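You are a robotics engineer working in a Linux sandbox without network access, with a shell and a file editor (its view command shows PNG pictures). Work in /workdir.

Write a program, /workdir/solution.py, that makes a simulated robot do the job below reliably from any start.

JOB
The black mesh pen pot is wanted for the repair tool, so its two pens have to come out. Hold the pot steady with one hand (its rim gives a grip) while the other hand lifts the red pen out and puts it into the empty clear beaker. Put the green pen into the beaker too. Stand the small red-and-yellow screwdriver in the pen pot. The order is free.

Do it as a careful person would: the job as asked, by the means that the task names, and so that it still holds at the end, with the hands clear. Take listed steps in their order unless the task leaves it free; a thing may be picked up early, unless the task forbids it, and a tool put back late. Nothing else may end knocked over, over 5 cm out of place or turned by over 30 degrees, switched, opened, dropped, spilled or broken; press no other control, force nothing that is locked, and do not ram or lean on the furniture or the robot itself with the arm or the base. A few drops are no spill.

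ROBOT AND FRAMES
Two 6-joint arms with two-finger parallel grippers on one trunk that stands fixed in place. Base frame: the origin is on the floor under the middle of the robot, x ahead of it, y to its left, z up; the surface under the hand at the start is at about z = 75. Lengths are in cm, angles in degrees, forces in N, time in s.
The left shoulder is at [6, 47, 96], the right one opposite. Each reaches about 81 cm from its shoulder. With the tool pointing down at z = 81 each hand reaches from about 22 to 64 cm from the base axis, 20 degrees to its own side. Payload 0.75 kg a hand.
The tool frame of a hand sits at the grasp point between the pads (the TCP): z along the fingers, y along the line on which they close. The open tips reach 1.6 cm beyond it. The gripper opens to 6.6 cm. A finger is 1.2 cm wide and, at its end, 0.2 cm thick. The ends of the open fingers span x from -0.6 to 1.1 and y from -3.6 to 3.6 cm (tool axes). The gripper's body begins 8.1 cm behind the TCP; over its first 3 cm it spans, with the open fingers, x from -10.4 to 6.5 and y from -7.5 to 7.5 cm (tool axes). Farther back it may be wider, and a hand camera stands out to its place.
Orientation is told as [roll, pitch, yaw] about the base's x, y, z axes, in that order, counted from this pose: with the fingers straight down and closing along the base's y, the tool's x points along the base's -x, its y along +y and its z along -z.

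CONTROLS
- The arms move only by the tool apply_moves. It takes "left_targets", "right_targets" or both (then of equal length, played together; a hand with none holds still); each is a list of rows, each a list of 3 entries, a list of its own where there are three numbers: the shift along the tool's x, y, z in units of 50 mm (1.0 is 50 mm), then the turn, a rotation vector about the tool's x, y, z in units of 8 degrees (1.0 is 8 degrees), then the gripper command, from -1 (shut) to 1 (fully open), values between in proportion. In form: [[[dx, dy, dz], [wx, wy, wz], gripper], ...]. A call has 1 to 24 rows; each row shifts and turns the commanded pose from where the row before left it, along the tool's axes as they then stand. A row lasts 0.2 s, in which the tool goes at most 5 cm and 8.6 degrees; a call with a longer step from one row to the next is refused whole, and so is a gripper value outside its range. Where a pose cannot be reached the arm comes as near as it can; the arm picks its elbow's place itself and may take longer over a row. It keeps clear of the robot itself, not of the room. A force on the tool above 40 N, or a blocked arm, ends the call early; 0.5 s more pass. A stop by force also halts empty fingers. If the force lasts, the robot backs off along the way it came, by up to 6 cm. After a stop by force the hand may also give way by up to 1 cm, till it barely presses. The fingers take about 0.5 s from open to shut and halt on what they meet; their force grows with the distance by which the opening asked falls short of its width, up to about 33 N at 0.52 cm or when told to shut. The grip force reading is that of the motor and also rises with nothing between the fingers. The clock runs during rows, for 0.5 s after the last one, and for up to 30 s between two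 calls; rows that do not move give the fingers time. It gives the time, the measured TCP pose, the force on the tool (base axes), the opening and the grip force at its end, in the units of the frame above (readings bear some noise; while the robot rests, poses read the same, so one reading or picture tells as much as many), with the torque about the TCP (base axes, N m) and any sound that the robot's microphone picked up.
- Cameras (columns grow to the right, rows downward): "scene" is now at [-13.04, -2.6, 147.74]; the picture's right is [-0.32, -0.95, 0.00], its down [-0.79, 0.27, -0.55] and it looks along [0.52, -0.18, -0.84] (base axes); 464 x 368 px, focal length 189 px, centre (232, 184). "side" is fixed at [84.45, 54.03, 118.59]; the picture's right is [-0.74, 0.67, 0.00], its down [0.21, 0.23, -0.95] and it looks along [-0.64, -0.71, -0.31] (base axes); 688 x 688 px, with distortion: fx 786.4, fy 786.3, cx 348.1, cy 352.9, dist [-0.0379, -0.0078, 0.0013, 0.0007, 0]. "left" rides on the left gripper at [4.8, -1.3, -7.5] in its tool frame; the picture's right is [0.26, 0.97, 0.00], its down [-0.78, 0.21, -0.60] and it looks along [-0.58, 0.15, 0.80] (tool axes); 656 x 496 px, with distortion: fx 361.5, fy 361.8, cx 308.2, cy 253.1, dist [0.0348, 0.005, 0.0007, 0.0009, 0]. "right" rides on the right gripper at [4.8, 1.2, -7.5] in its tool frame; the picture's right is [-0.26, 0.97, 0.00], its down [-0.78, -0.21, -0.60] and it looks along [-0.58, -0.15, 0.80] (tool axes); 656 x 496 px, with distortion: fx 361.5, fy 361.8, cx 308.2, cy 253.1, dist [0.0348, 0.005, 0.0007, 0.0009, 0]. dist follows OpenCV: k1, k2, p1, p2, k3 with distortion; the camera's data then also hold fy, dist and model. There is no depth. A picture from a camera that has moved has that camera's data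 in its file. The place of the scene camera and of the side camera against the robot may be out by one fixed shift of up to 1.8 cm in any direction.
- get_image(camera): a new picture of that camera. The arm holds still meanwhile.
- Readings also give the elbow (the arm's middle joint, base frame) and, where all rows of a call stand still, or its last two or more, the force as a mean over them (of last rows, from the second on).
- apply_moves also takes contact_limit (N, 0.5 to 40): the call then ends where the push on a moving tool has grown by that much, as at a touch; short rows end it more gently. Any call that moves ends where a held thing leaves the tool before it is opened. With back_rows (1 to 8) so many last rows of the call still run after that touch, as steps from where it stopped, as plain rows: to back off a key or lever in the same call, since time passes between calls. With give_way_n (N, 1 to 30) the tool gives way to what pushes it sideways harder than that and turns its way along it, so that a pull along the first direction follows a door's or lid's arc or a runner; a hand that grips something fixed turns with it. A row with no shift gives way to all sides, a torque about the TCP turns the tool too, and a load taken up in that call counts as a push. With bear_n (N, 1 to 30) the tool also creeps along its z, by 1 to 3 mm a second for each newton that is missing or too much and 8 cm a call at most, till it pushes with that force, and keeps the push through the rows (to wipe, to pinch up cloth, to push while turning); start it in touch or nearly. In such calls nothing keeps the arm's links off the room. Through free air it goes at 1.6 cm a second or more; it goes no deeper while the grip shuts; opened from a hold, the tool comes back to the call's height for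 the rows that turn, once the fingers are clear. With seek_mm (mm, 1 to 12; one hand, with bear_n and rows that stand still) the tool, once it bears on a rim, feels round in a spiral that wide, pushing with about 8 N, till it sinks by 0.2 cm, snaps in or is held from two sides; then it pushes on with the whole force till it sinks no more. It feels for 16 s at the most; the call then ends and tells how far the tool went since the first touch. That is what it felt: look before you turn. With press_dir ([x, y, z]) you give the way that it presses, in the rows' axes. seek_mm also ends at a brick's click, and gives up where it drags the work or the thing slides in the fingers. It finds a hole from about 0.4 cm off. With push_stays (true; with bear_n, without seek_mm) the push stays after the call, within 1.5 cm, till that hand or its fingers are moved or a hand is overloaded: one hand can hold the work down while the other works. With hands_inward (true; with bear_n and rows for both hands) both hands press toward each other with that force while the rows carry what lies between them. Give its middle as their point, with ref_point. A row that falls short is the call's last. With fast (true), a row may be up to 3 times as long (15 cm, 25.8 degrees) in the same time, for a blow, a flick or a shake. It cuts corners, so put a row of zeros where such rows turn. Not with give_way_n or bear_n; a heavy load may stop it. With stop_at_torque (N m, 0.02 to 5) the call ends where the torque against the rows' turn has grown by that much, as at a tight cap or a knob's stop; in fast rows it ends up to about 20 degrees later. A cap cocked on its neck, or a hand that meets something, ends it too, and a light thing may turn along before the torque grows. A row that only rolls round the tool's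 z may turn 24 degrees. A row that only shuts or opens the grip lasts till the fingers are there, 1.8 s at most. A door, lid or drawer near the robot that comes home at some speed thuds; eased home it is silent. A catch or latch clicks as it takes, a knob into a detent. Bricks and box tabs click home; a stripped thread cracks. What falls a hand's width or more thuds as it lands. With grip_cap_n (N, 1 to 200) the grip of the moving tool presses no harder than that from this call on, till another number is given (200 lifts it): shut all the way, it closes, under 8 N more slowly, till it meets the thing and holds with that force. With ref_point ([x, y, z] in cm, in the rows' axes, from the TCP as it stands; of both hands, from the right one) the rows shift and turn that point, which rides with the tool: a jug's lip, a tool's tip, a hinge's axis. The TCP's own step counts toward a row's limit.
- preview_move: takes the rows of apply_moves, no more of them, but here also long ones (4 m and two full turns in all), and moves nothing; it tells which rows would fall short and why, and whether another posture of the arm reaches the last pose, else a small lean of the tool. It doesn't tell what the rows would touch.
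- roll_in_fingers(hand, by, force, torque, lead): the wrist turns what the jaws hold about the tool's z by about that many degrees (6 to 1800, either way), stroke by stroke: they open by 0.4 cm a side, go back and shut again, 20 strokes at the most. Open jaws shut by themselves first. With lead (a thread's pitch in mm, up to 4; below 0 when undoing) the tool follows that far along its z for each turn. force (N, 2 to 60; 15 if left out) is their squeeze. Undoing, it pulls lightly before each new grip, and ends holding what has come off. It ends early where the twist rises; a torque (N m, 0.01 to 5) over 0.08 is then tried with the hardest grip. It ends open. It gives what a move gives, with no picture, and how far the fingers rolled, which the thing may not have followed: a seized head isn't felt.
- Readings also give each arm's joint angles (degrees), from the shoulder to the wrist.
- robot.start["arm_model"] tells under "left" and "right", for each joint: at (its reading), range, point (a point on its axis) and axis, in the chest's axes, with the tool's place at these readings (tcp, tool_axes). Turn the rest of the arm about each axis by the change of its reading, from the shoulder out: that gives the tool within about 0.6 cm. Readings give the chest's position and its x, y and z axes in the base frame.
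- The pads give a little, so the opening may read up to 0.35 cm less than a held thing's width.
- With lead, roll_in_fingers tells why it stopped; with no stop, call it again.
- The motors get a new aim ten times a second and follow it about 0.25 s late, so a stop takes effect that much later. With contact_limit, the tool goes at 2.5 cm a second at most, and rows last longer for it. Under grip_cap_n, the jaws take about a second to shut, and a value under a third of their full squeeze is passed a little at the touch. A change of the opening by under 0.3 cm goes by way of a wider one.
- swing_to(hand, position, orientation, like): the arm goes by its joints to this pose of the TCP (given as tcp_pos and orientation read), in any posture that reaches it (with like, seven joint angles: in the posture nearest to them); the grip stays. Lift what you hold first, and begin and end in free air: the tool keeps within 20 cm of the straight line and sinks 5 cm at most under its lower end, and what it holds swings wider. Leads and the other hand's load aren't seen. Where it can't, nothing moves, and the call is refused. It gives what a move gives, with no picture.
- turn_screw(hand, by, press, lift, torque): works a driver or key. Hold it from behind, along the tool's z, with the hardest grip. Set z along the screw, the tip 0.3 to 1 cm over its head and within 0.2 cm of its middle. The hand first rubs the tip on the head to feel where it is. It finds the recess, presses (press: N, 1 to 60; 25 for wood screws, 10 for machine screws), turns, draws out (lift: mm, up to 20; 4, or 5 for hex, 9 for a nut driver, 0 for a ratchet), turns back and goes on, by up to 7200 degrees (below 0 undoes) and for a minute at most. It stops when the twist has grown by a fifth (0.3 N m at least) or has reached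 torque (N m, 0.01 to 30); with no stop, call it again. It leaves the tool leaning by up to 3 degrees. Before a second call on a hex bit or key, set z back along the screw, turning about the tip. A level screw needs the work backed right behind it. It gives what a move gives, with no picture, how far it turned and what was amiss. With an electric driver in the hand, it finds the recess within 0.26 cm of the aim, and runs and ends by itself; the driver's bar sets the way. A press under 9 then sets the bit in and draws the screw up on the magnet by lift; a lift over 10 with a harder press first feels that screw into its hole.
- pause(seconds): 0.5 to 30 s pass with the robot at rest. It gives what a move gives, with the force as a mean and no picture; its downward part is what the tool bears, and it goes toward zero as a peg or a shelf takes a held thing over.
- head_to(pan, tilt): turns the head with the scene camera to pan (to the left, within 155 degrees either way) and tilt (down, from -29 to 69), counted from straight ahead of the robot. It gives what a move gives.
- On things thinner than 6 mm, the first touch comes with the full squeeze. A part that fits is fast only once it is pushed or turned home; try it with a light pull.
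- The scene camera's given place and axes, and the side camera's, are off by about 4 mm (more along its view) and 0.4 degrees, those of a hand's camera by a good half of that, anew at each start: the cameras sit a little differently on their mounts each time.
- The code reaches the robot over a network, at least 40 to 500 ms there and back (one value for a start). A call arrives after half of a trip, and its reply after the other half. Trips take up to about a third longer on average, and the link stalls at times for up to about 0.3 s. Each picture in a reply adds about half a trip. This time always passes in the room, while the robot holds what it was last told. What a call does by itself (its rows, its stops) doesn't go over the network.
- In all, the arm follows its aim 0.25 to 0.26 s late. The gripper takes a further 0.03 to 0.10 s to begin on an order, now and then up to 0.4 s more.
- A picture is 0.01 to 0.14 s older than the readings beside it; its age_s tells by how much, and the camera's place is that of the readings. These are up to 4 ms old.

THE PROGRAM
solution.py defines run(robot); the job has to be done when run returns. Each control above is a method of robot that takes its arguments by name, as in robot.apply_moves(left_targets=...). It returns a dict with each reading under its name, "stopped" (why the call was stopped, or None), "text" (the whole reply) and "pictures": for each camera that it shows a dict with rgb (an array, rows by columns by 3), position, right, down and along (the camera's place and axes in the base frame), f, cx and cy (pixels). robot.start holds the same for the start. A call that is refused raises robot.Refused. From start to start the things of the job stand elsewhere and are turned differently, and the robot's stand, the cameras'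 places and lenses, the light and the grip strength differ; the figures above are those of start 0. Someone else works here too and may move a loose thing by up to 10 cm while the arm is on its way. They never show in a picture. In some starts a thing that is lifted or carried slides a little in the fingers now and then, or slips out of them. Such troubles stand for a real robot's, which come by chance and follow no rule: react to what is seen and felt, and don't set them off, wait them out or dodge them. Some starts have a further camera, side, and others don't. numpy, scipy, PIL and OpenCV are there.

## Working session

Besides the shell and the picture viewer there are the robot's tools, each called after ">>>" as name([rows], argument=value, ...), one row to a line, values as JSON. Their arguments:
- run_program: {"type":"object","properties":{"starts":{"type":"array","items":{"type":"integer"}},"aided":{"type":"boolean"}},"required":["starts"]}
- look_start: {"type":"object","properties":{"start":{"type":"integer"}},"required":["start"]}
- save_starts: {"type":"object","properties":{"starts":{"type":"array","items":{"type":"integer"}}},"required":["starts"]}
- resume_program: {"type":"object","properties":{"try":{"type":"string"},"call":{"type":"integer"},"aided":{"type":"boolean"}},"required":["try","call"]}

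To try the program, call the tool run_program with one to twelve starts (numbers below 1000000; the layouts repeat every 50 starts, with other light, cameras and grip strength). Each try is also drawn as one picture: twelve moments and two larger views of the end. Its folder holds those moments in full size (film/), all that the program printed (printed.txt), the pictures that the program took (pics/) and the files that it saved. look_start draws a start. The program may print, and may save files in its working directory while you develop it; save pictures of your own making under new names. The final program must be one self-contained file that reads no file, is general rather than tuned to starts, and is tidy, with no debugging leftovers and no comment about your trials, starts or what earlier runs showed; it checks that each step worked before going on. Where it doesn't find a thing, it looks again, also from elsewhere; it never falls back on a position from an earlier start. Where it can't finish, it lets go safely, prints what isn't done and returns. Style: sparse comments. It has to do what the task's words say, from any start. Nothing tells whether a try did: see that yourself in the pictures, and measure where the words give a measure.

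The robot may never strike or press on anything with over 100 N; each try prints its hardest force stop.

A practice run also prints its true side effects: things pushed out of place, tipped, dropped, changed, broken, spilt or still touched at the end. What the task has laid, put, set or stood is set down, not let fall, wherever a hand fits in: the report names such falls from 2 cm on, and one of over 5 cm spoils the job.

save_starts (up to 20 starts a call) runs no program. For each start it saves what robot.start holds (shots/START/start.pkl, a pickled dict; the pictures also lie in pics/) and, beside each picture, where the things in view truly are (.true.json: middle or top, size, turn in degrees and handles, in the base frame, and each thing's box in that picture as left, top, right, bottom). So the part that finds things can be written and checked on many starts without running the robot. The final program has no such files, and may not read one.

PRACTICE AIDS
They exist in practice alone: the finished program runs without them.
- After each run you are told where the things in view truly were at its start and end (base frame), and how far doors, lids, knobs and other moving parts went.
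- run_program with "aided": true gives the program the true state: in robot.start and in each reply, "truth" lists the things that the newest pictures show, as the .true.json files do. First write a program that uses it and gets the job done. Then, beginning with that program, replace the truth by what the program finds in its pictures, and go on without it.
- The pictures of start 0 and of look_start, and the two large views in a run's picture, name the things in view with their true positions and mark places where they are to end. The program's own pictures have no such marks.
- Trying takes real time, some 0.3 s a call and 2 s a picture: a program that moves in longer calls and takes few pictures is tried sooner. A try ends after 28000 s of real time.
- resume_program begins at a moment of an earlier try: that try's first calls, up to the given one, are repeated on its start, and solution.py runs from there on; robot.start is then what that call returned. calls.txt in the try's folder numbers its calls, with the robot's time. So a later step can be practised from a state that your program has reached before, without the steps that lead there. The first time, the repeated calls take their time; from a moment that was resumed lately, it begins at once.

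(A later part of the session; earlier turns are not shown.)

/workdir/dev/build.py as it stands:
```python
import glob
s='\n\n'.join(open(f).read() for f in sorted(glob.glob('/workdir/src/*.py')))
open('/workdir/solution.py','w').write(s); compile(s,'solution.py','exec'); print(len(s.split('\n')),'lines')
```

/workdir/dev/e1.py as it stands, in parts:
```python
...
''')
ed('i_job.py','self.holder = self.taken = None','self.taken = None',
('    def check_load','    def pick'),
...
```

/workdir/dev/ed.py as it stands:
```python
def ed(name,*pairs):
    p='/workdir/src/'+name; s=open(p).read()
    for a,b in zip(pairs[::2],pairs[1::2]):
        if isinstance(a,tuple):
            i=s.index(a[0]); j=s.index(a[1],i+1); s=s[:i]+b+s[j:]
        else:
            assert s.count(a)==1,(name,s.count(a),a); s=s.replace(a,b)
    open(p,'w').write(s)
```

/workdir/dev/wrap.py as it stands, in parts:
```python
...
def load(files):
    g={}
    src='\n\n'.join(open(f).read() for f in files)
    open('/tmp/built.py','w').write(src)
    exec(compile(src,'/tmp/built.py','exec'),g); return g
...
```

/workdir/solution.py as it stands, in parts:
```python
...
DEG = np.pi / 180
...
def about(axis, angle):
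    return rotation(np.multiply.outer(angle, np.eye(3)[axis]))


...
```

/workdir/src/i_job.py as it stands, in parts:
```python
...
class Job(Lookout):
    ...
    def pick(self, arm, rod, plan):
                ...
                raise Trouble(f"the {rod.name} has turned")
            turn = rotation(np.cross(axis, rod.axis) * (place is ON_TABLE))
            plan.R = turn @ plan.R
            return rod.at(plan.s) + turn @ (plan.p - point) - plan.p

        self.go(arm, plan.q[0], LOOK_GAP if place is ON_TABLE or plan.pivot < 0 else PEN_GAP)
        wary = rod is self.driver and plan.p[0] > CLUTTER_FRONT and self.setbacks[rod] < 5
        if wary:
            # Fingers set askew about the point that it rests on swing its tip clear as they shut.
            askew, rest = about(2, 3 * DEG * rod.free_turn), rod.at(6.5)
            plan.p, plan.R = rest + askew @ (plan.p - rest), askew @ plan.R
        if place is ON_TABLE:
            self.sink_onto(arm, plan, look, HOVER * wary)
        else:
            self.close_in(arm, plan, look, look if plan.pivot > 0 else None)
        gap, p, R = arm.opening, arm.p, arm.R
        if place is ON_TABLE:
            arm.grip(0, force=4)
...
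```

>>> run_program(starts=[474,460,477,481,479,476], aided=true)

```text
start 474: the program ran to its end; ended at 63 s after 38 calls; force stops 0; side effects: screwdriver is still touched; picture: runs/090_start474/film.png
truly, at the start (base frame, cm): pen pot middle [24.6, -8.4, 79.9], turned -53.0 degrees; pen middle [24.4, -9.5, 81.4], turned -52.0 degrees; beaker top [30.4, 9.6, 75.4], turned 48.0 degrees; pen middle [25.8, -8.4, 81.4], turned -56.0 degrees; red screwdriver middle [58.1, -12.2, 75.7], turned -151.0 degrees; pen pot top [24.6, -8.4, 75.4], turned -53.0 degrees; lab beaker middle [30.3, 9.5, 79.7], turned 48.0 degrees; pair of tweezers middle [48.2, -19.9, 75.5], turned -134.0 degrees; tweezer leg middle [47.8, -21.1, 75.5], turned to -0.0 degrees (shut 0.0, open 4.0); thumb stick middle [47.6, -2.0, 78.2], turned to -0.0 degrees (shut 0.0, open 20.0); swivel cap middle [52.9, -15.1, 75.8], turned to -0.0 degrees (shut 0.0, open 360.0); inner frame middle [54.3, -19.3, 75.7], turned -123.0 degrees; ribbon loop middle [52.1, -5.3, 78.1], turned to -0.0 degrees (shut 0.0, open 50.0); ribbon cable middle [50.4, -4.3, 77.7], turned to 0.1 degrees (shut 0.0, open 50.0); flex contact pad middle [54.6, -7.7, 78.3], turned to 1.5 degrees (shut 0.0, open 50.0); worn battery pack middle [46.8, -4.4, 75.3], turned -34.0 degrees
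truly, at the end (base frame, cm): pen pot middle [24.6, -8.4, 79.9], turned -53.0 degrees; pen middle [24.4, -9.5, 81.4], turned -52.0 degrees; beaker top [30.4, 9.6, 75.4], turned 48.0 degrees; pen middle [25.8, -8.4, 81.4], turned -56.0 degrees; red screwdriver middle [58.4, -11.8, 77.5], turned -147.0 degrees; pen pot top [24.6, -8.4, 75.4], turned -53.0 degrees; swivel cap middle [53.5, -15.0, 77.5], turned to 0.4 degrees (shut 0.0, open 360.0); tiny spring middle [51.9, -13.1, 75.1], turned -90.0 degrees; inner frame middle [54.3, -19.3, 75.7], turned -123.0 degrees; flex contact pad middle [54.6, -7.7, 78.3], turned to 1.5 degrees (shut 0.0, open 50.0); hinge pin middle [58.6, -10.1, 75.1], turned -109.0 degrees; shoulder trigger middle [61.7, -11.3, 75.7], turned -91.0 degrees; small button middle [62.2, -17.3, 75.3], turned -90.0 degrees; torn rubber dome middle [63.2, -13.5, 75.3], turned -90.0 degrees; ribbon loop middle [52.1, -5.3, 78.1], turned to -0.0 degrees (shut 0.0, open 50.0); flex cable middle [57.7, -4.9, 78.1], turned to -0.0 degrees (shut 0.0, open 50.0)
truly, parts that move: tweezer leg turns from 0 (shut) to 4 (open) degrees: -0 at the start, -0 to -0 on the way, -0 at the end; thumb stick turns from 0 (shut) to 20 (open) degrees: -0 at the start, -0 to -0 on the way, -0 at the end; swivel cap turns from 0 (shut) to 360 (open) degrees: -0 at the start, -0.2 to 0.4 on the way, 0.4 at the end; ribbon loop turns from 0 (shut) to 50 (open) degrees: -0 at the start, -0 to -0 on the way, -0 at the end; ribbon cable turns from 0 (shut) to 50 (open) degrees: 0.1 at the start, 0.1 to 0.1 on the way, 0.1 at the end; flex contact pad turns from 0 (shut) to 50 (open) degrees: 1.5 at the start, 1.5 to 1.5 on the way, 1.5 at the end; thumb stick turns from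 0 (shut) to 20 (open) degrees: -0 at the start, -0 to -0 on the way, -0 at the end; thumb stick turns from 0 (shut) to 20 (open) degrees: -0 at the start, -0 to -0 on the way, -0 at the end
right turn 1.0 [ 54.11 -13.7   77.48] [ 54.05 -13.68  77.43] 1.22 [ 54.07 -13.68  77.43] 1.12 pivot -67 TIP 343 286

start 460: the program ran to its end; ended at 52 s after 38 calls; force stops 0; side effects: screwdriver is still touched; picture: runs/090_start460/film.png
truly, at the start (base frame, cm): pen pot middle [26.5, -4.2, 79.9], turned 63.0 degrees; pen middle [27.6, -3.9, 81.4], turned 64.0 degrees; pen middle [25.9, -3.1, 81.4], turned 60.0 degrees; red screwdriver middle [58.1, -12.2, 75.7], turned -151.0 degrees; pen pot top [26.5, -4.2, 75.4], turned 63.0 degrees; lab beaker middle [25.5, 11.6, 79.7], turned 15.0 degrees; thumb stick middle [47.6, -2.0, 78.2], turned to -0.0 degrees (shut 0.0, open 20.0); thumb stick middle [53.7, 1.1, 78.3], turned to -0.0 degrees (shut 0.0, open 20.0); ribbon cable middle [50.4, -4.3, 77.7], turned to 0.1 degrees (shut 0.0, open 50.0); opened gamepad middle [51.6, -1.6, 76.6], turned -90.0 degrees; worn battery pack middle [46.8, -4.4, 75.3], turned -34.0 degrees; ribbon loop middle [52.1, -5.3, 78.1], turned to -0.0 degrees (shut 0.0, open 50.0); pair of tweezers middle [48.2, -19.9, 75.5], turned -134.0 degrees; tweezer leg middle [47.8, -21.1, 75.5], turned to -0.0 degrees (shut 0.0, open 4.0); flex tail middle [57.3, -2.4, 78.4], turned to -0.0 degrees (shut 0.0, open 50.0); flex contact pad middle [54.6, -7.6, 78.3], turned to 1.5 degrees (shut 0.0, open 50.0)
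truly, at the end (base frame, cm): pen pot middle [26.5, -4.2, 79.9], turned 63.0 degrees; pen middle [27.6, -3.9, 81.4], turned 64.0 degrees; beaker top [25.7, 11.6, 75.4], turned 15.0 degrees; pen middle [25.9, -3.1, 81.4], turned 60.0 degrees; red screwdriver middle [58.6, -11.8, 78.0], turned -148.0 degrees; pen pot top [26.5, -4.2, 75.4], turned 63.0 degrees; swivel cap middle [53.6, -14.9, 77.9], turned to 0.6 degrees (shut 0.0, open 360.0); tiny spring middle [51.9, -13.1, 75.1], turned -90.0 degrees; flex contact pad middle [54.6, -7.6, 78.3], turned to 1.5 degrees (shut 0.0, open 50.0); inner frame middle [54.3, -19.3, 75.7], turned -123.0 degrees; shoulder trigger middle [61.7, -11.3, 75.7], turned -91.0 degrees; small button middle [62.2, -17.3, 75.3], turned -90.0 degrees; ribbon loop middle [52.1, -5.3, 78.1], turned to -0.0 degrees (shut 0.0, open 50.0); torn rubber dome middle [63.2, -13.5, 75.3], turned -90.0 degrees; key board middle [55.6, -4.1, 77.2], turned -90.0 degrees; tweezer leg middle [47.8, -21.1, 75.5], turned to -0.0 degrees (shut 0.0, open 4.0)
truly, parts that move: thumb stick turns from 0 (shut) to 20 (open) degrees: -0 at the start, -0 to -0 on the way, -0 at the end; thumb stick turns from 0 (shut) to 20 (open) degrees: -0 at the start, -0 to -0 on the way, -0 at the end; ribbon cable turns from 0 (shut) to 50 (open) degrees: 0.1 at the start, 0.1 to 0.1 on the way, 0.1 at the end; ribbon loop turns from 0 (shut) to 50 (open) degrees: -0 at the start, -0 to -0 on the way, -0 at the end; tweezer leg turns from 0 (shut) to 4 (open) degrees: -0 at the start, -0 to -0 on the way, -0 at the end; flex tail turns from 0 (shut) to 50 (open) degrees: -0 at the start, -0 to -0 on the way, -0 at the end; flex contact pad turns from 0 (shut) to 50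 (open) degrees: 1.5 at the start, 1.5 to 1.5 on the way, 1.5 at the end; flex cable turns from 0 (shut) to 50 (open) degrees: -0 at the start, -0 to -0 on the way, -0 at the end
right turn 1.0 [ 54.59 -15.    77.33] [ 54.61 -15.    77.28] 1.2 [ 54.63 -14.98  77.28] 1.13 pivot -66 TIP 343 292

start 477: the program ran to its end; ended at 60 s after 40 calls; force stops 0; side effects: screwdriver is still touched; picture: runs/090_start477/film.png
truly, at the start (base frame, cm): pen pot middle [31.4, -13.5, 79.9], turned 102.0 degrees; pen middle [32.1, -12.6, 81.4], turned 102.0 degrees; beaker top [31.2, 17.2, 75.4], turned -23.0 degrees; pen middle [30.3, -13.0, 81.4], turned 99.0 degrees; red screwdriver middle [53.1, -17.2, 75.7], turned -151.0 degrees; pen pot top [31.4, -13.5, 75.4], turned 102.0 degrees; lab beaker middle [31.0, 17.3, 79.7], turned -23.0 degrees; thumb stick middle [42.6, -7.0, 78.2], turned to -0.0 degrees (shut 0.0, open 20.0); thumb stick middle [48.7, -3.9, 78.3], turned to -0.0 degrees (shut 0.0, open 20.0); opened gamepad middle [46.6, -6.6, 76.6], turned -90.0 degrees; ribbon cable middle [45.4, -9.3, 77.7], turned to 0.1 degrees (shut 0.0, open 50.0); ribbon loop middle [47.1, -10.3, 78.1], turned to -0.0 degrees (shut 0.0, open 50.0); worn battery pack middle [41.8, -9.4, 75.3], turned -34.0 degrees; flex tail middle [52.3, -7.4, 78.4], turned to -0.0 degrees (shut 0.0, open 50.0); key board middle [50.6, -9.1, 77.2], turned -90.0 degrees; flex contact pad middle [49.6, -12.6, 78.3], turned to 1.5 degrees (shut 0.0, open 50.0)
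truly, at the end (base frame, cm): pen pot middle [31.4, -13.5, 79.9], turned 102.0 degrees; pen middle [32.1, -12.6, 81.4], turned 102.0 degrees; beaker top [31.2, 17.2, 75.4], turned -23.0 degrees; pen middle [30.3, -13.0, 81.4], turned 99.0 degrees; red screwdriver middle [53.7, -16.9, 77.7], turned -148.0 degrees; pen pot top [31.4, -13.5, 75.4], turned 102.0 degrees; swivel cap middle [48.6, -20.0, 77.6], turned to 0.8 degrees (shut 0.0, open 360.0); tiny spring middle [46.9, -18.1, 75.1], turned -90.0 degrees; inner frame middle [49.3, -24.3, 75.7], turned -123.0 degrees; flex contact pad middle [49.6, -12.6, 78.3], turned to 1.5 degrees (shut 0.0, open 50.0); hinge pin middle [53.6, -15.1, 75.1], turned -109.0 degrees; shoulder trigger middle [56.7, -16.3, 75.7], turned -91.0 degrees; small button middle [57.2, -22.3, 75.3], turned -90.0 degrees; torn rubber dome middle [58.2, -18.5, 75.3], turned -90.0 degrees; ribbon loop middle [47.1, -10.3, 78.1], turned to -0.0 degrees (shut 0.0, open 50.0); flex cable middle [52.7, -9.8, 78.1], turned to -0.0 degrees (shut 0.0, open 50.0)
truly, parts that move: thumb stick turns from 0 (shut) to 20 (open) degrees: -0 at the start, -0 to -0 on the way, -0 at the end; thumb stick turns from 0 (shut) to 20 (open) degrees: -0 at the start, -0 to -0 on the way, -0 at the end; ribbon cable turns from 0 (shut) to 50 (open) degrees: 0.1 at the start, 0.1 to 0.1 on the way, 0.1 at the end; ribbon loop turns from 0 (shut) to 50 (open) degrees: -0 at the start, -0 to -0 on the way, -0 at the end; flex tail turns from 0 (shut) to 50 (open) degrees: -0 at the start, -0 to -0 on the way, -0 at the end; flex contact pad turns from 0 (shut) to 50 (open) degrees: 1.5 at the start, 1.5 to 1.5 on the way, 1.5 at the end; tweezer leg turns from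 0 (shut) to 4 (open) degrees: -0 at the start, -0 to -0 on the way, -0 at the end; swivel cap turns from 0 (shut) to 360 (open) degrees: -0 at the start, -0 to 0.9 on the way, 0.8 at the end
right turn 1.0 [ 49.44 -18.77  77.3 ] [ 49.43 -18.8   77.25] 1.22 [ 49.44 -18.79  77.25] 1.14 pivot -68 TIP 342 290

start 481: the program ran to its end; ended at 72 s after 38 calls; force stops 0; side effects: screwdriver is still touched; picture: runs/090_start481/film.png
truly, at the start (base frame, cm): pen pot middle [27.4, -12.8, 79.9], turned 160.0 degrees; pen middle [27.0, -11.8, 81.4], turned 160.0 degrees; beaker top [25.3, 21.5, 75.4], turned -156.0 degrees; pen middle [26.4, -13.5, 81.4], turned 157.0 degrees; red screwdriver middle [53.1, -7.2, 75.7], turned -151.0 degrees; pen pot top [27.4, -12.8, 75.4], turned 160.0 degrees; thumb stick middle [42.6, 3.0, 78.2], turned to -0.0 degrees (shut 0.0, open 20.0); ribbon cable middle [45.4, 0.7, 77.7], turned to 0.1 degrees (shut 0.0, open 50.0); thumb stick middle [48.7, 6.1, 78.3], turned to -0.0 degrees (shut 0.0, open 20.0); ribbon loop middle [47.1, -0.3, 78.1], turned to -0.0 degrees (shut 0.0, open 50.0); opened gamepad middle [46.6, 3.3, 76.6], turned -90.0 degrees; worn battery pack middle [41.8, 0.6, 75.3], turned -34.0 degrees; lab beaker middle [25.5, 21.6, 79.7], turned -156.0 degrees; flex contact pad middle [49.6, -2.7, 78.3], turned to 1.5 degrees (shut 0.0, open 50.0); flex tail middle [52.3, 2.6, 78.4], turned to -0.0 degrees (shut 0.0, open 50.0); key board middle [50.6, 0.9, 77.2], turned -90.0 degrees
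truly, at the end (base frame, cm): pen pot middle [27.4, -12.8, 79.9], turned 160.0 degrees; pen middle [27.0, -11.8, 81.4], turned 160.0 degrees; beaker top [25.3, 21.5, 75.4], turned -156.0 degrees; pen middle [26.4, -13.5, 81.4], turned 157.0 degrees; red screwdriver middle [53.7, -6.6, 78.1], turned -148.0 degrees; pen pot top [27.4, -12.8, 75.4], turned 160.0 degrees; swivel cap middle [48.6, -9.7, 78.0], turned to 2.0 degrees (shut 0.0, open 360.0); inner frame middle [49.3, -14.3, 75.7], turned -123.0 degrees; flex contact pad middle [49.6, -2.7, 78.3], turned to 1.5 degrees (shut 0.0, open 50.0); hinge pin middle [53.6, -5.1, 75.1], turned -109.0 degrees; shoulder trigger middle [56.7, -6.3, 75.7], turned -91.0 degrees; small button middle [57.2, -12.3, 75.3], turned -90.0 degrees; ribbon loop middle [47.1, -0.3, 78.1], turned to -0.0 degrees (shut 0.0, open 50.0); torn rubber dome middle [58.2, -8.5, 75.3], turned -90.0 degrees; flex cable middle [52.7, 0.1, 78.1], turned to -0.0 degrees (shut 0.0, open 50.0); tweezer leg middle [42.8, -16.1, 75.5], turned to -0.0 degrees (shut 0.0, open 4.0)
truly, parts that move: thumb stick turns from 0 (shut) to 20 (open) degrees: -0 at the start, -0 to -0 on the way, -0 at the end; ribbon cable turns from 0 (shut) to 50 (open) degrees: 0.1 at the start, 0.1 to 0.1 on the way, 0.1 at the end; thumb stick turns from 0 (shut) to 20 (open) degrees: -0 at the start, -0 to -0 on the way, -0 at the end; ribbon loop turns from 0 (shut) to 50 (open) degrees: -0 at the start, -0 to -0 on the way, -0 at the end; flex contact pad turns from 0 (shut) to 50 (open) degrees: 1.5 at the start, 1.5 to 1.5 on the way, 1.5 at the end; flex tail turns from 0 (shut) to 50 (open) degrees: -0 at the start, -0 to -0 on the way, -0 at the end; thumb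 stick turns from 0 (shut) to 20 (open) degrees: -0 at the start, -0 to -0 on the way, -0 at the end; tweezer leg turns from 0 (shut) to 4 (open) degrees: -0 at the start, -0 to -0 on the way, -0 at the end
right turn 1.0 [48.59 -9.45 77.21] [48.61 -9.45 77.19] 1.2 [48.65 -9.45 77.17] 1.12 pivot 65 TIP 240 -77

start 479: the program ran to its end; ended at 89 s after 45 calls; force stops 0; side effects: screwdriver is still touched; picture: runs/090_start479/film.png
truly, at the start (base frame, cm): pen pot middle [25.5, -6.2, 79.9], turned -7.0 degrees; pen middle [26.1, -7.1, 81.4], turned -6.0 degrees; beaker top [38.2, -5.4, 75.4], turned 85.0 degrees; pen middle [26.3, -5.3, 81.4], turned -10.0 degrees; red screwdriver middle [58.1, -17.2, 75.7], turned -151.0 degrees; pen pot top [25.5, -6.2, 75.4], turned -7.0 degrees; lab beaker middle [38.2, -5.6, 79.7], turned 85.0 degrees; pair of tweezers middle [48.2, -24.9, 75.5], turned -134.0 degrees; tweezer leg middle [47.8, -26.1, 75.5], turned to -0.0 degrees (shut 0.0, open 4.0); inner frame middle [54.3, -24.3, 75.7], turned -123.0 degrees; swivel cap middle [52.9, -20.1, 75.8], turned to -0.0 degrees (shut 0.0, open 360.0); flex contact pad middle [54.6, -12.6, 78.3], turned to 1.5 degrees (shut 0.0, open 50.0); thumb stick middle [47.6, -7.0, 78.2], turned to -0.0 degrees (shut 0.0, open 20.0); ribbon loop middle [52.1, -10.3, 78.1], turned to -0.0 degrees (shut 0.0, open 50.0); ribbon cable middle [50.4, -9.3, 77.7], turned to 0.1 degrees (shut 0.0, open 50.0); worn battery pack middle [46.8, -9.4, 75.3], turned -34.0 degrees
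truly, at the end (base frame, cm): pen pot middle [25.5, -6.2, 79.9], turned -7.0 degrees; pen middle [26.1, -7.1, 81.4], turned -6.0 degrees; beaker top [38.2, -5.4, 75.4], turned 85.0 degrees; pen middle [26.3, -5.3, 81.4], turned -10.0 degrees; red screwdriver middle [58.6, -16.7, 77.8], turned -146.0 degrees; pen pot top [25.5, -6.2, 75.4], turned -7.0 degrees; swivel cap middle [53.7, -20.0, 77.8], turned to 1.7 degrees (shut 0.0, open 360.0); tiny spring middle [51.9, -18.1, 75.1], turned -90.0 degrees; inner frame middle [54.3, -24.3, 75.7], turned -123.0 degrees; flex contact pad middle [54.6, -12.6, 78.3], turned to 1.5 degrees (shut 0.0, open 50.0); hinge pin middle [58.6, -15.1, 75.1], turned -109.0 degrees; shoulder trigger middle [61.7, -16.3, 75.7], turned -91.0 degrees; small button middle [62.2, -22.3, 75.3], turned -90.0 degrees; torn rubber dome middle [63.2, -18.5, 75.3], turned -90.0 degrees; ribbon loop middle [52.1, -10.3, 78.1], turned to -0.0 degrees (shut 0.0, open 50.0); flex cable middle [57.7, -9.8, 78.1], turned to -0.0 degrees (shut 0.0, open 50.0)
truly, parts that move: tweezer leg turns from 0 (shut) to 4 (open) degrees: -0 at the start, -0 to -0 on the way, -0 at the end; swivel cap turns from 0 (shut) to 360 (open) degrees: -0 at the start, -0 to 1.9 on the way, 1.7 at the end; flex contact pad turns from 0 (shut) to 50 (open) degrees: 1.5 at the start, 1.5 to 1.5 on the way, 1.5 at the end; thumb stick turns from 0 (shut) to 20 (open) degrees: -0 at the start, -0 to -0 on the way, -0 at the end; ribbon loop turns from 0 (shut) to 50 (open) degrees: -0 at the start, -0 to -0 on the way, -0 at the end; ribbon cable turns from 0 (shut) to 50 (open) degrees: 0.1 at the start, 0.1 to 0.1 on the way, 0.1 at the end; thumb stick turns from 0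 (shut) to 20 (open) degrees: -0 at the start, -0 to -0 on the way, -0 at the end; thumb stick turns from 0 (shut) to 20 (open) degrees: -0 at the start, -0 to -0 on the way, -0 at the end
right turn 1.0 [ 54.33 -19.18  77.01] [ 54.2  -19.21  76.94] 1.22 [ 54.3  -19.21  76.94] 1.1 pivot -67 TIP 346 289

start 476: the program ran to its end; ended at 71 s after 39 calls; force stops 0; side effects: screwdriver is still touched; picture: runs/090_start476/film.png
truly, at the start (base frame, cm): pen pot middle [32.1, -13.9, 79.9], turned 97.0 degrees; pen middle [32.9, -13.1, 81.4], turned 97.0 degrees; beaker top [33.7, 20.0, 75.4], turned 120.0 degrees; pen middle [31.0, -13.3, 81.4], turned 94.0 degrees; red screwdriver middle [53.1, -12.2, 75.7], turned -151.0 degrees; pen pot top [32.1, -13.9, 75.4], turned 97.0 degrees; lab beaker middle [33.8, 19.8, 79.7], turned 120.0 degrees; thumb stick middle [42.6, -2.0, 78.2], turned to -0.0 degrees (shut 0.0, open 20.0); pair of tweezers middle [43.2, -19.9, 75.5], turned -134.0 degrees; tweezer leg middle [42.8, -21.1, 75.5], turned to -0.0 degrees (shut 0.0, open 4.0); ribbon cable middle [45.4, -4.3, 77.7], turned to 0.1 degrees (shut 0.0, open 50.0); thumb stick middle [48.7, 1.1, 78.3], turned to -0.0 degrees (shut 0.0, open 20.0); worn battery pack middle [41.8, -4.4, 75.3], turned -34.0 degrees; inner frame middle [49.3, -19.3, 75.7], turned -123.0 degrees; ribbon loop middle [47.1, -5.3, 78.1], turned to -0.0 degrees (shut 0.0, open 50.0); opened gamepad middle [46.6, -1.6, 76.6], turned -90.0 degrees
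truly, at the end (base frame, cm): pen pot middle [32.1, -13.9, 79.9], turned 97.0 degrees; pen middle [32.9, -13.1, 81.4], turned 97.0 degrees; beaker top [33.7, 20.0, 75.4], turned 120.0 degrees; pen middle [31.0, -13.3, 81.4], turned 94.0 degrees; red screwdriver middle [53.7, -11.9, 77.8], turned -149.0 degrees; pen pot top [32.1, -13.9, 75.4], turned 97.0 degrees; swivel cap middle [48.6, -14.9, 77.7], turned to 2.0 degrees (shut 0.0, open 360.0); tiny spring middle [46.9, -13.1, 75.1], turned -90.0 degrees; flex contact pad middle [49.6, -7.6, 78.3], turned to 1.5 degrees (shut 0.0, open 50.0); inner frame middle [49.3, -19.3, 75.7], turned -123.0 degrees; hinge pin middle [53.6, -10.1, 75.1], turned -109.0 degrees; shoulder trigger middle [56.7, -11.3, 75.7], turned -91.0 degrees; small button middle [57.2, -17.3, 75.3], turned -90.0 degrees; torn rubber dome middle [58.2, -13.5, 75.3], turned -90.0 degrees; ribbon loop middle [47.1, -5.3, 78.1], turned to -0.0 degrees (shut 0.0, open 50.0); flex cable middle [52.7, -4.8, 78.1], turned to -0.0 degrees (shut 0.0, open 50.0)
truly, parts that move: thumb stick turns from 0 (shut) to 20 (open) degrees: -0 at the start, -0 to -0 on the way, -0 at the end; tweezer leg turns from 0 (shut) to 4 (open) degrees: -0 at the start, -0 to -0 on the way, -0 at the end; ribbon cable turns from 0 (shut) to 50 (open) degrees: 0.1 at the start, 0.1 to 0.1 on the way, 0.1 at the end; thumb stick turns from 0 (shut) to 20 (open) degrees: -0 at the start, -0 to -0 on the way, -0 at the end; ribbon loop turns from 0 (shut) to 50 (open) degrees: -0 at the start, -0 to -0 on the way, -0 at the end; flex tail turns from 0 (shut) to 50 (open) degrees: -0 at the start, -0 to -0 on the way, -0 at the end; flex contact pad turns from 0 (shut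) to 50 (open) degrees: 1.5 at the start, 1.5 to 1.5 on the way, 1.5 at the end; swivel cap turns from 0 (shut) to 360 (open) degrees: -0 at the start, -0 to 2 on the way, 2 at the end
right turn 1.0 [ 49.79 -14.88  77.28] [ 49.8  -14.89  77.2 ] 1.2 [ 49.8  -14.86  77.2 ] 1.1 pivot -68 TIP 347 291
```

```bash
cd /workdir && python - <<'E'
import cv2,glob,numpy as np
rows=[]
for s in (474,460,477,479,476):
    fs=sorted(glob.glob(f'/workdir/runs/090_start{s}/pics/*right.png'))[-4:-1]
    rows.append(np.vstack([cv2.resize(cv2.imread(f)[240:335,280:380],None,fx=2.8,fy=2.8,interpolation=cv2.INTER_CUBIC) for f in fs]))
cv2.imwrite('/tmp/m.png',np.clip((np.hstack(rows)/255.)**0.7*255,0,255).astype('uint8'))
E
```

```text
(no output)
```

View /tmp/m.png

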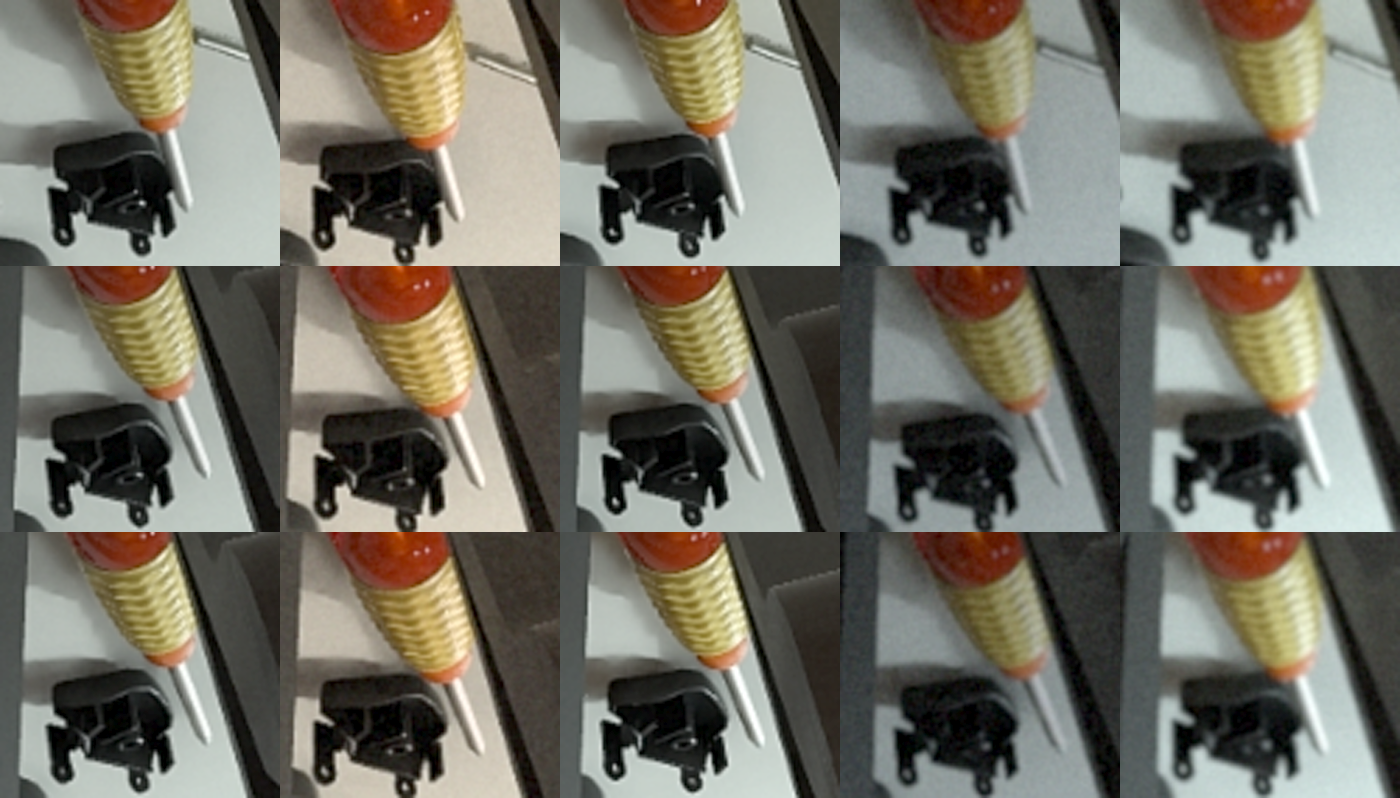

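```bash
cd /workdir && python - <<'E'
import glob,json,collections
c=collections.Counter()
for d in sorted(glob.glob('runs/07[35]_start*')+glob.glob('runs/085_start*')+glob.glob('runs/06*_start*')):
    hands=set()
    for f in glob.glob(d+'/pics/*t.json'):
        p=json.load(open(f))['position']
        if p[0]>44 and p[2]<87 and p[1]<0: hands.add(f.split('_')[-1][:-5])
    c[tuple(sorted(hands))]+=1
print(c)
E
cd dev && python - <<'E'
from ed import ed
ed('i_job.py', "about(2, 3 * DEG * rod.free_turn)", "about(2, 3.5 * DEG * rod.free_turn)",
"# Fingers set askew about the point that it rests on swing its tip clear as they shut.",
"# Set askew about the handle's resting point, the fingers swing the tip clear of parts.")
E
cd .. && python dev/build.py && awk 'length>100' solution.py; cp solution.py dev/final_h.py; tail -5 solution.py
```

```text
Counter({('right',): 55, (): 34})
1679 lines
            print("Done: both pens are in the beaker and the screwdriver stands in the pen pot.")


def run(robot):
    Job(robot).run()
```

>>> run_program(starts=[482,483,484,485,486,487,488,489,490,491,492,493])

```text
start 482: the program ran to its end; ended at 660 s after 248 calls; force stops 0; side effects: none; picture: runs/091_start482/film.png
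truly, at the start (base frame, cm): pen pot middle [31.7, 5.1, 79.9], turned -12.0 degrees; pen middle [32.3, 4.1, 81.4], turned -11.0 degrees; beaker top [33.1, 29.7, 75.4], turned 65.0 degrees; pen middle [32.6, 5.9, 81.4], turned -15.0 degrees; red screwdriver middle [53.1, -7.2, 75.7], turned -151.0 degrees; pen pot top [31.7, 5.1, 75.4], turned -12.0 degrees; lab beaker middle [33.0, 29.5, 79.7], turned 65.0 degrees; thumb stick middle [42.6, 3.0, 78.2], turned to -0.0 degrees (shut 0.0, open 20.0); ribbon cable middle [45.4, 0.7, 77.7], turned to 0.1 degrees (shut 0.0, open 50.0); ribbon loop middle [47.1, -0.3, 78.1], turned to -0.0 degrees (shut 0.0, open 50.0); worn battery pack middle [41.8, 0.6, 75.3], turned -34.0 degrees; pair of tweezers middle [43.2, -14.9, 75.5], turned -134.0 degrees; tweezer leg middle [42.8, -16.1, 75.5], turned to -0.0 degrees (shut 0.0, open 4.0); flex contact pad middle [49.6, -2.7, 78.3], turned to 1.5 degrees (shut 0.0, open 50.0); thumb stick middle [48.7, 6.1, 78.3], turned to -0.0 degrees (shut 0.0, open 20.0); swivel cap middle [47.9, -10.1, 75.8], turned to -0.0 degrees (shut 0.0, open 360.0)
truly, at the end (base frame, cm): pen pot middle [31.8, 5.4, 79.9], turned -13.0 degrees; pen middle [32.6, 28.2, 81.9], turned -101.0 degrees; beaker top [33.1, 29.7, 75.4], turned 65.0 degrees; pen middle [32.5, 30.3, 81.6], turned 166.0 degrees; red screwdriver middle [32.2, 4.5, 79.8], turned 69.0 degrees; pen pot top [31.8, 5.4, 75.4], turned -13.0 degrees; lab beaker middle [33.0, 29.5, 79.7], turned 65.0 degrees; iron's power key middle [42.8, 46.6, 77.2], slid to -0.0 (shut 0.0, open 0.2); cordless soldering iron middle [42.8, 46.7, 76.2], turned -90.0 degrees; green circuit board middle [49.2, 41.0, 75.6], turned -90.0 degrees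; swivel cap middle [33.5, 7.6, 84.8], turned to 2.9 degrees (shut 0.0, open 360.0); soldering tray middle [46.5, 46.0, 75.7], turned -90.0 degrees; red circuit board middle [41.5, -52.0, 75.3], turned -90.0 degrees; test key middle [58.7, -42.4, 76.8], slid to -0.0 (shut 0.0, open 0.2); tweezer leg middle [42.8, -16.1, 75.5], turned to -0.0 degrees (shut 0.0, open 4.0); pair of tweezers middle [43.2, -14.9, 75.5], turned -134.0 degrees
truly, parts that move: thumb stick turns from 0 (shut) to 20 (open) degrees: -0 at the start, -0 to -0 on the way, -0 at the end; ribbon cable turns from 0 (shut) to 50 (open) degrees: 0.1 at the start, 0.1 to 0.1 on the way, 0.1 at the end; ribbon loop turns from 0 (shut) to 50 (open) degrees: -0 at the start, -0 to -0 on the way, -0 at the end; tweezer leg turns from 0 (shut) to 4 (open) degrees: -0 at the start, -0 to -0 on the way, -0 at the end; flex contact pad turns from 0 (shut) to 50 (open) degrees: 1.5 at the start, 1.5 to 1.5 on the way, 1.5 at the end; thumb stick turns from 0 (shut) to 20 (open) degrees: -0 at the start, -0 to -0 on the way, -0 at the end; swivel cap turns from 0 (shut) to 360 (open) degrees: -0 at the start, -0 to 2.9 on the way, 2.9 at the end; iron's power key slides from 0 (shut) to 2 (open) mm: -0 at the start, -0 to -0 on the way, -0 at the end
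Setback: the fingers missed the green pen.
Setback: the fingers missed the green pen.
Setback: something is in the way of the left hand.
Setback: something is in the way of the left hand.
Done: both pens are in the beaker and the screwdriver stands in the pen pot.

start 483: the program ran to its end; ended at 374 s after 161 calls; force stops 0; side effects: none; picture: runs/091_start483/film.png
truly, at the start (base frame, cm): pen pot middle [32.1, -7.3, 79.9], turned -112.0 degrees; pen middle [31.0, -7.7, 81.4], turned -111.0 degrees; beaker top [32.6, 12.1, 75.4], turned 149.0 degrees; pen middle [32.8, -8.3, 81.4], turned -115.0 degrees; red screwdriver middle [63.1, -12.2, 75.7], turned -151.0 degrees; pen pot top [32.1, -7.3, 75.4], turned -112.0 degrees; lab beaker middle [32.8, 12.0, 79.7], turned 149.0 degrees; pair of tweezers middle [53.2, -19.9, 75.5], turned -134.0 degrees; tweezer leg middle [52.8, -21.1, 75.5], turned to -0.0 degrees (shut 0.0, open 4.0); thumb stick middle [52.6, -2.0, 78.2], turned to -0.0 degrees (shut 0.0, open 20.0); inner frame middle [59.3, -19.3, 75.7], turned -123.0 degrees; swivel cap middle [57.9, -15.1, 75.8], turned to -0.0 degrees (shut 0.0, open 360.0); worn battery pack middle [51.8, -4.5, 75.3], turned -34.0 degrees; thumb stick middle [58.7, 1.1, 78.3], turned to -0.0 degrees (shut 0.0, open 20.0); ribbon cable middle [55.4, -4.3, 77.7], turned to 0.1 degrees (shut 0.0, open 50.0); opened gamepad middle [56.6, -1.7, 76.6], turned -90.0 degrees
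truly, at the end (base frame, cm): pen pot middle [31.9, -7.5, 79.9], turned -111.0 degrees; pen middle [30.7, 11.4, 82.0], turned -126.0 degrees; beaker top [32.6, 12.1, 75.4], turned 149.0 degrees; pen middle [32.4, 11.1, 81.6], turned -139.0 degrees; red screwdriver middle [31.9, -7.0, 80.1], turned 123.0 degrees; pen pot top [31.9, -7.5, 75.4], turned -111.0 degrees; iron's power key middle [52.8, 41.6, 77.2], slid to -0.0 (shut 0.0, open 0.2); cordless soldering iron middle [52.8, 41.7, 76.2], turned -90.0 degrees; lab beaker middle [32.7, 12.0, 79.7], turned 149.0 degrees; swivel cap middle [30.5, -4.7, 85.4], turned to 1.3 degrees (shut 0.0, open 360.0); soldering tray middle [56.5, 41.0, 75.7], turned -90.0 degrees; pair of tweezers middle [53.2, -19.9, 75.5], turned -134.0 degrees; tweezer leg middle [52.8, -21.1, 75.5], turned to -0.0 degrees (shut 0.0, open 4.0); green circuit board middle [59.2, 36.0, 75.6], turned -90.0 degrees
truly, parts that move: tweezer leg turns from 0 (shut) to 4 (open) degrees: -0 at the start, -0 to -0 on the way, -0 at the end; thumb stick turns from 0 (shut) to 20 (open) degrees: -0 at the start, -0 to -0 on the way, -0 at the end; swivel cap turns from 0 (shut) to 360 (open) degrees: -0 at the start, -0 to 1.9 on the way, 1.3 at the end; thumb stick turns from 0 (shut) to 20 (open) degrees: -0 at the start, -0 to -0 on the way, -0 at the end; ribbon cable turns from 0 (shut) to 50 (open) degrees: 0.1 at the start, 0.1 to 0.1 on the way, 0.1 at the end; ribbon loop turns from 0 (shut) to 50 (open) degrees: -0 at the start, -0 to -0 on the way, -0 at the end; flex tail turns from 0 (shut) to 50 (open) degrees: -0 at the start, -0 to -0 on the way, -0 at the end; flex contact pad turns from 0 (shut) to 50 (open) degrees: 1.5 at the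 start, 1.5 to 1.5 on the way, 1.5 at the end
Done: both pens are in the beaker and the screwdriver stands in the pen pot.

start 484: the program ran to its end; ended at 372 s after 154 calls; force stops 0; side effects: none; picture: runs/091_start484/film.png
truly, at the start (base frame, cm): pen pot middle [27.6, -3.0, 79.9], turned 6.0 degrees; pen middle [28.4, -3.8, 81.4], turned 6.0 degrees; beaker top [25.8, 7.6, 75.4], turned -157.0 degrees; pen middle [28.2, -2.0, 81.4], turned 3.0 degrees; red screwdriver middle [53.1, -7.2, 75.7], turned -151.0 degrees; pen pot top [27.6, -3.0, 75.4], turned 6.0 degrees; lab beaker middle [26.0, 7.7, 79.7], turned -157.0 degrees; pair of tweezers middle [43.2, -14.9, 75.5], turned -134.0 degrees; tweezer leg middle [42.8, -16.1, 75.5], turned to -0.0 degrees (shut 0.0, open 4.0); thumb stick middle [42.6, 3.0, 78.2], turned to -0.0 degrees (shut 0.0, open 20.0); inner frame middle [49.3, -14.3, 75.7], turned -123.0 degrees; swivel cap middle [47.9, -10.1, 75.8], turned to -0.0 degrees (shut 0.0, open 360.0); ribbon cable middle [45.4, 0.7, 77.7], turned to 0.1 degrees (shut 0.0, open 50.0); thumb stick middle [48.7, 6.1, 78.3], turned to -0.0 degrees (shut 0.0, open 20.0); worn battery pack middle [41.8, 0.6, 75.3], turned -34.0 degrees; flex contact pad middle [49.6, -2.7, 78.3], turned to 1.5 degrees (shut 0.0, open 50.0)
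truly, at the end (base frame, cm): pen pot middle [27.7, -2.6, 79.9], turned 9.0 degrees; pen middle [25.1, 8.2, 81.5], turned 172.0 degrees; beaker top [25.8, 7.6, 75.4], turned -157.0 degrees; pen middle [24.6, 6.3, 82.0], turned -123.0 degrees; red screwdriver middle [27.7, -3.3, 79.8], turned 124.0 degrees; pen pot top [27.7, -2.6, 75.4], turned 9.0 degrees; cordless soldering iron middle [42.8, 46.7, 76.2], turned -90.0 degrees; green circuit board middle [49.2, 41.0, 75.6], turned -90.0 degrees; soldering tray middle [46.5, 46.0, 75.7], turned -90.0 degrees; red circuit board middle [41.5, -52.0, 75.3], turned -90.0 degrees; tweezer leg middle [42.8, -16.1, 75.5], turned to -0.0 degrees (shut 0.0, open 4.0); pair of tweezers middle [43.2, -14.9, 75.5], turned -134.0 degrees; test key middle [58.7, -42.4, 76.8], slid to -0.0 (shut 0.0, open 0.2); inner frame middle [49.3, -14.3, 75.7], turned -123.0 degrees; battery tester middle [61.2, -40.0, 75.9], turned -90.0 degrees; blue circuit board middle [58.5, 44.0, 75.3], turned -90.0 degrees
truly, parts that move: tweezer leg turns from 0 (shut) to 4 (open) degrees: -0 at the start, -0 to -0 on the way, -0 at the end; thumb stick turns from 0 (shut) to 20 (open) degrees: -0 at the start, -0 to -0 on the way, -0 at the end; swivel cap turns from 0 (shut) to 360 (open) degrees: -0 at the start, -0 to 1.1 on the way, 1.1 at the end; ribbon cable turns from 0 (shut) to 50 (open) degrees: 0.1 at the start, 0.1 to 0.1 on the way, 0.1 at the end; thumb stick turns from 0 (shut) to 20 (open) degrees: -0 at the start, -0 to -0 on the way, -0 at the end; flex contact pad turns from 0 (shut) to 50 (open) degrees: 1.5 at the start, 1.5 to 1.5 on the way, 1.5 at the end; ribbon loop turns from 0 (shut) to 50 (open) degrees: -0 at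 the start, -0 to -0 on the way, -0 at the end; flex tail turns from 0 (shut) to 50 (open) degrees: -0 at the start, -0 to -0 on the way, -0 at the end
Setback: the red pen is not where it was.
Done: both pens are in the beaker and the screwdriver stands in the pen pot.

start 485: the program ran to its end; ended at 350 s after 153 calls; force stops 0; side effects: none; picture: runs/091_start485/film.png
truly, at the start (base frame, cm): pen pot middle [27.6, -9.8, 79.9], turned -132.0 degrees; pen middle [26.5, -9.8, 81.4], turned -132.0 degrees; beaker top [33.7, 6.5, 75.4], turned 91.0 degrees; pen middle [27.9, -11.0, 81.4], turned -135.0 degrees; red screwdriver middle [53.1, -12.2, 75.7], turned -151.0 degrees; pen pot top [27.6, -9.8, 75.4], turned -132.0 degrees; lab beaker middle [33.7, 6.3, 79.7], turned 91.0 degrees; thumb stick middle [42.6, -2.0, 78.2], turned to -0.0 degrees (shut 0.0, open 20.0); thumb stick middle [48.7, 1.1, 78.3], turned to -0.0 degrees (shut 0.0, open 20.0); ribbon cable middle [45.4, -4.3, 77.7], turned to 0.1 degrees (shut 0.0, open 50.0); ribbon loop middle [47.1, -5.3, 78.1], turned to -0.0 degrees (shut 0.0, open 50.0); opened gamepad middle [46.6, -1.7, 76.6], turned -90.0 degrees; worn battery pack middle [41.8, -4.4, 75.3], turned -34.0 degrees; flex tail middle [52.3, -2.4, 78.4], turned to -0.0 degrees (shut 0.0, open 50.0); flex contact pad middle [49.6, -7.7, 78.3], turned to 1.5 degrees (shut 0.0, open 50.0); key board middle [50.6, -4.1, 77.2], turned -90.0 degrees
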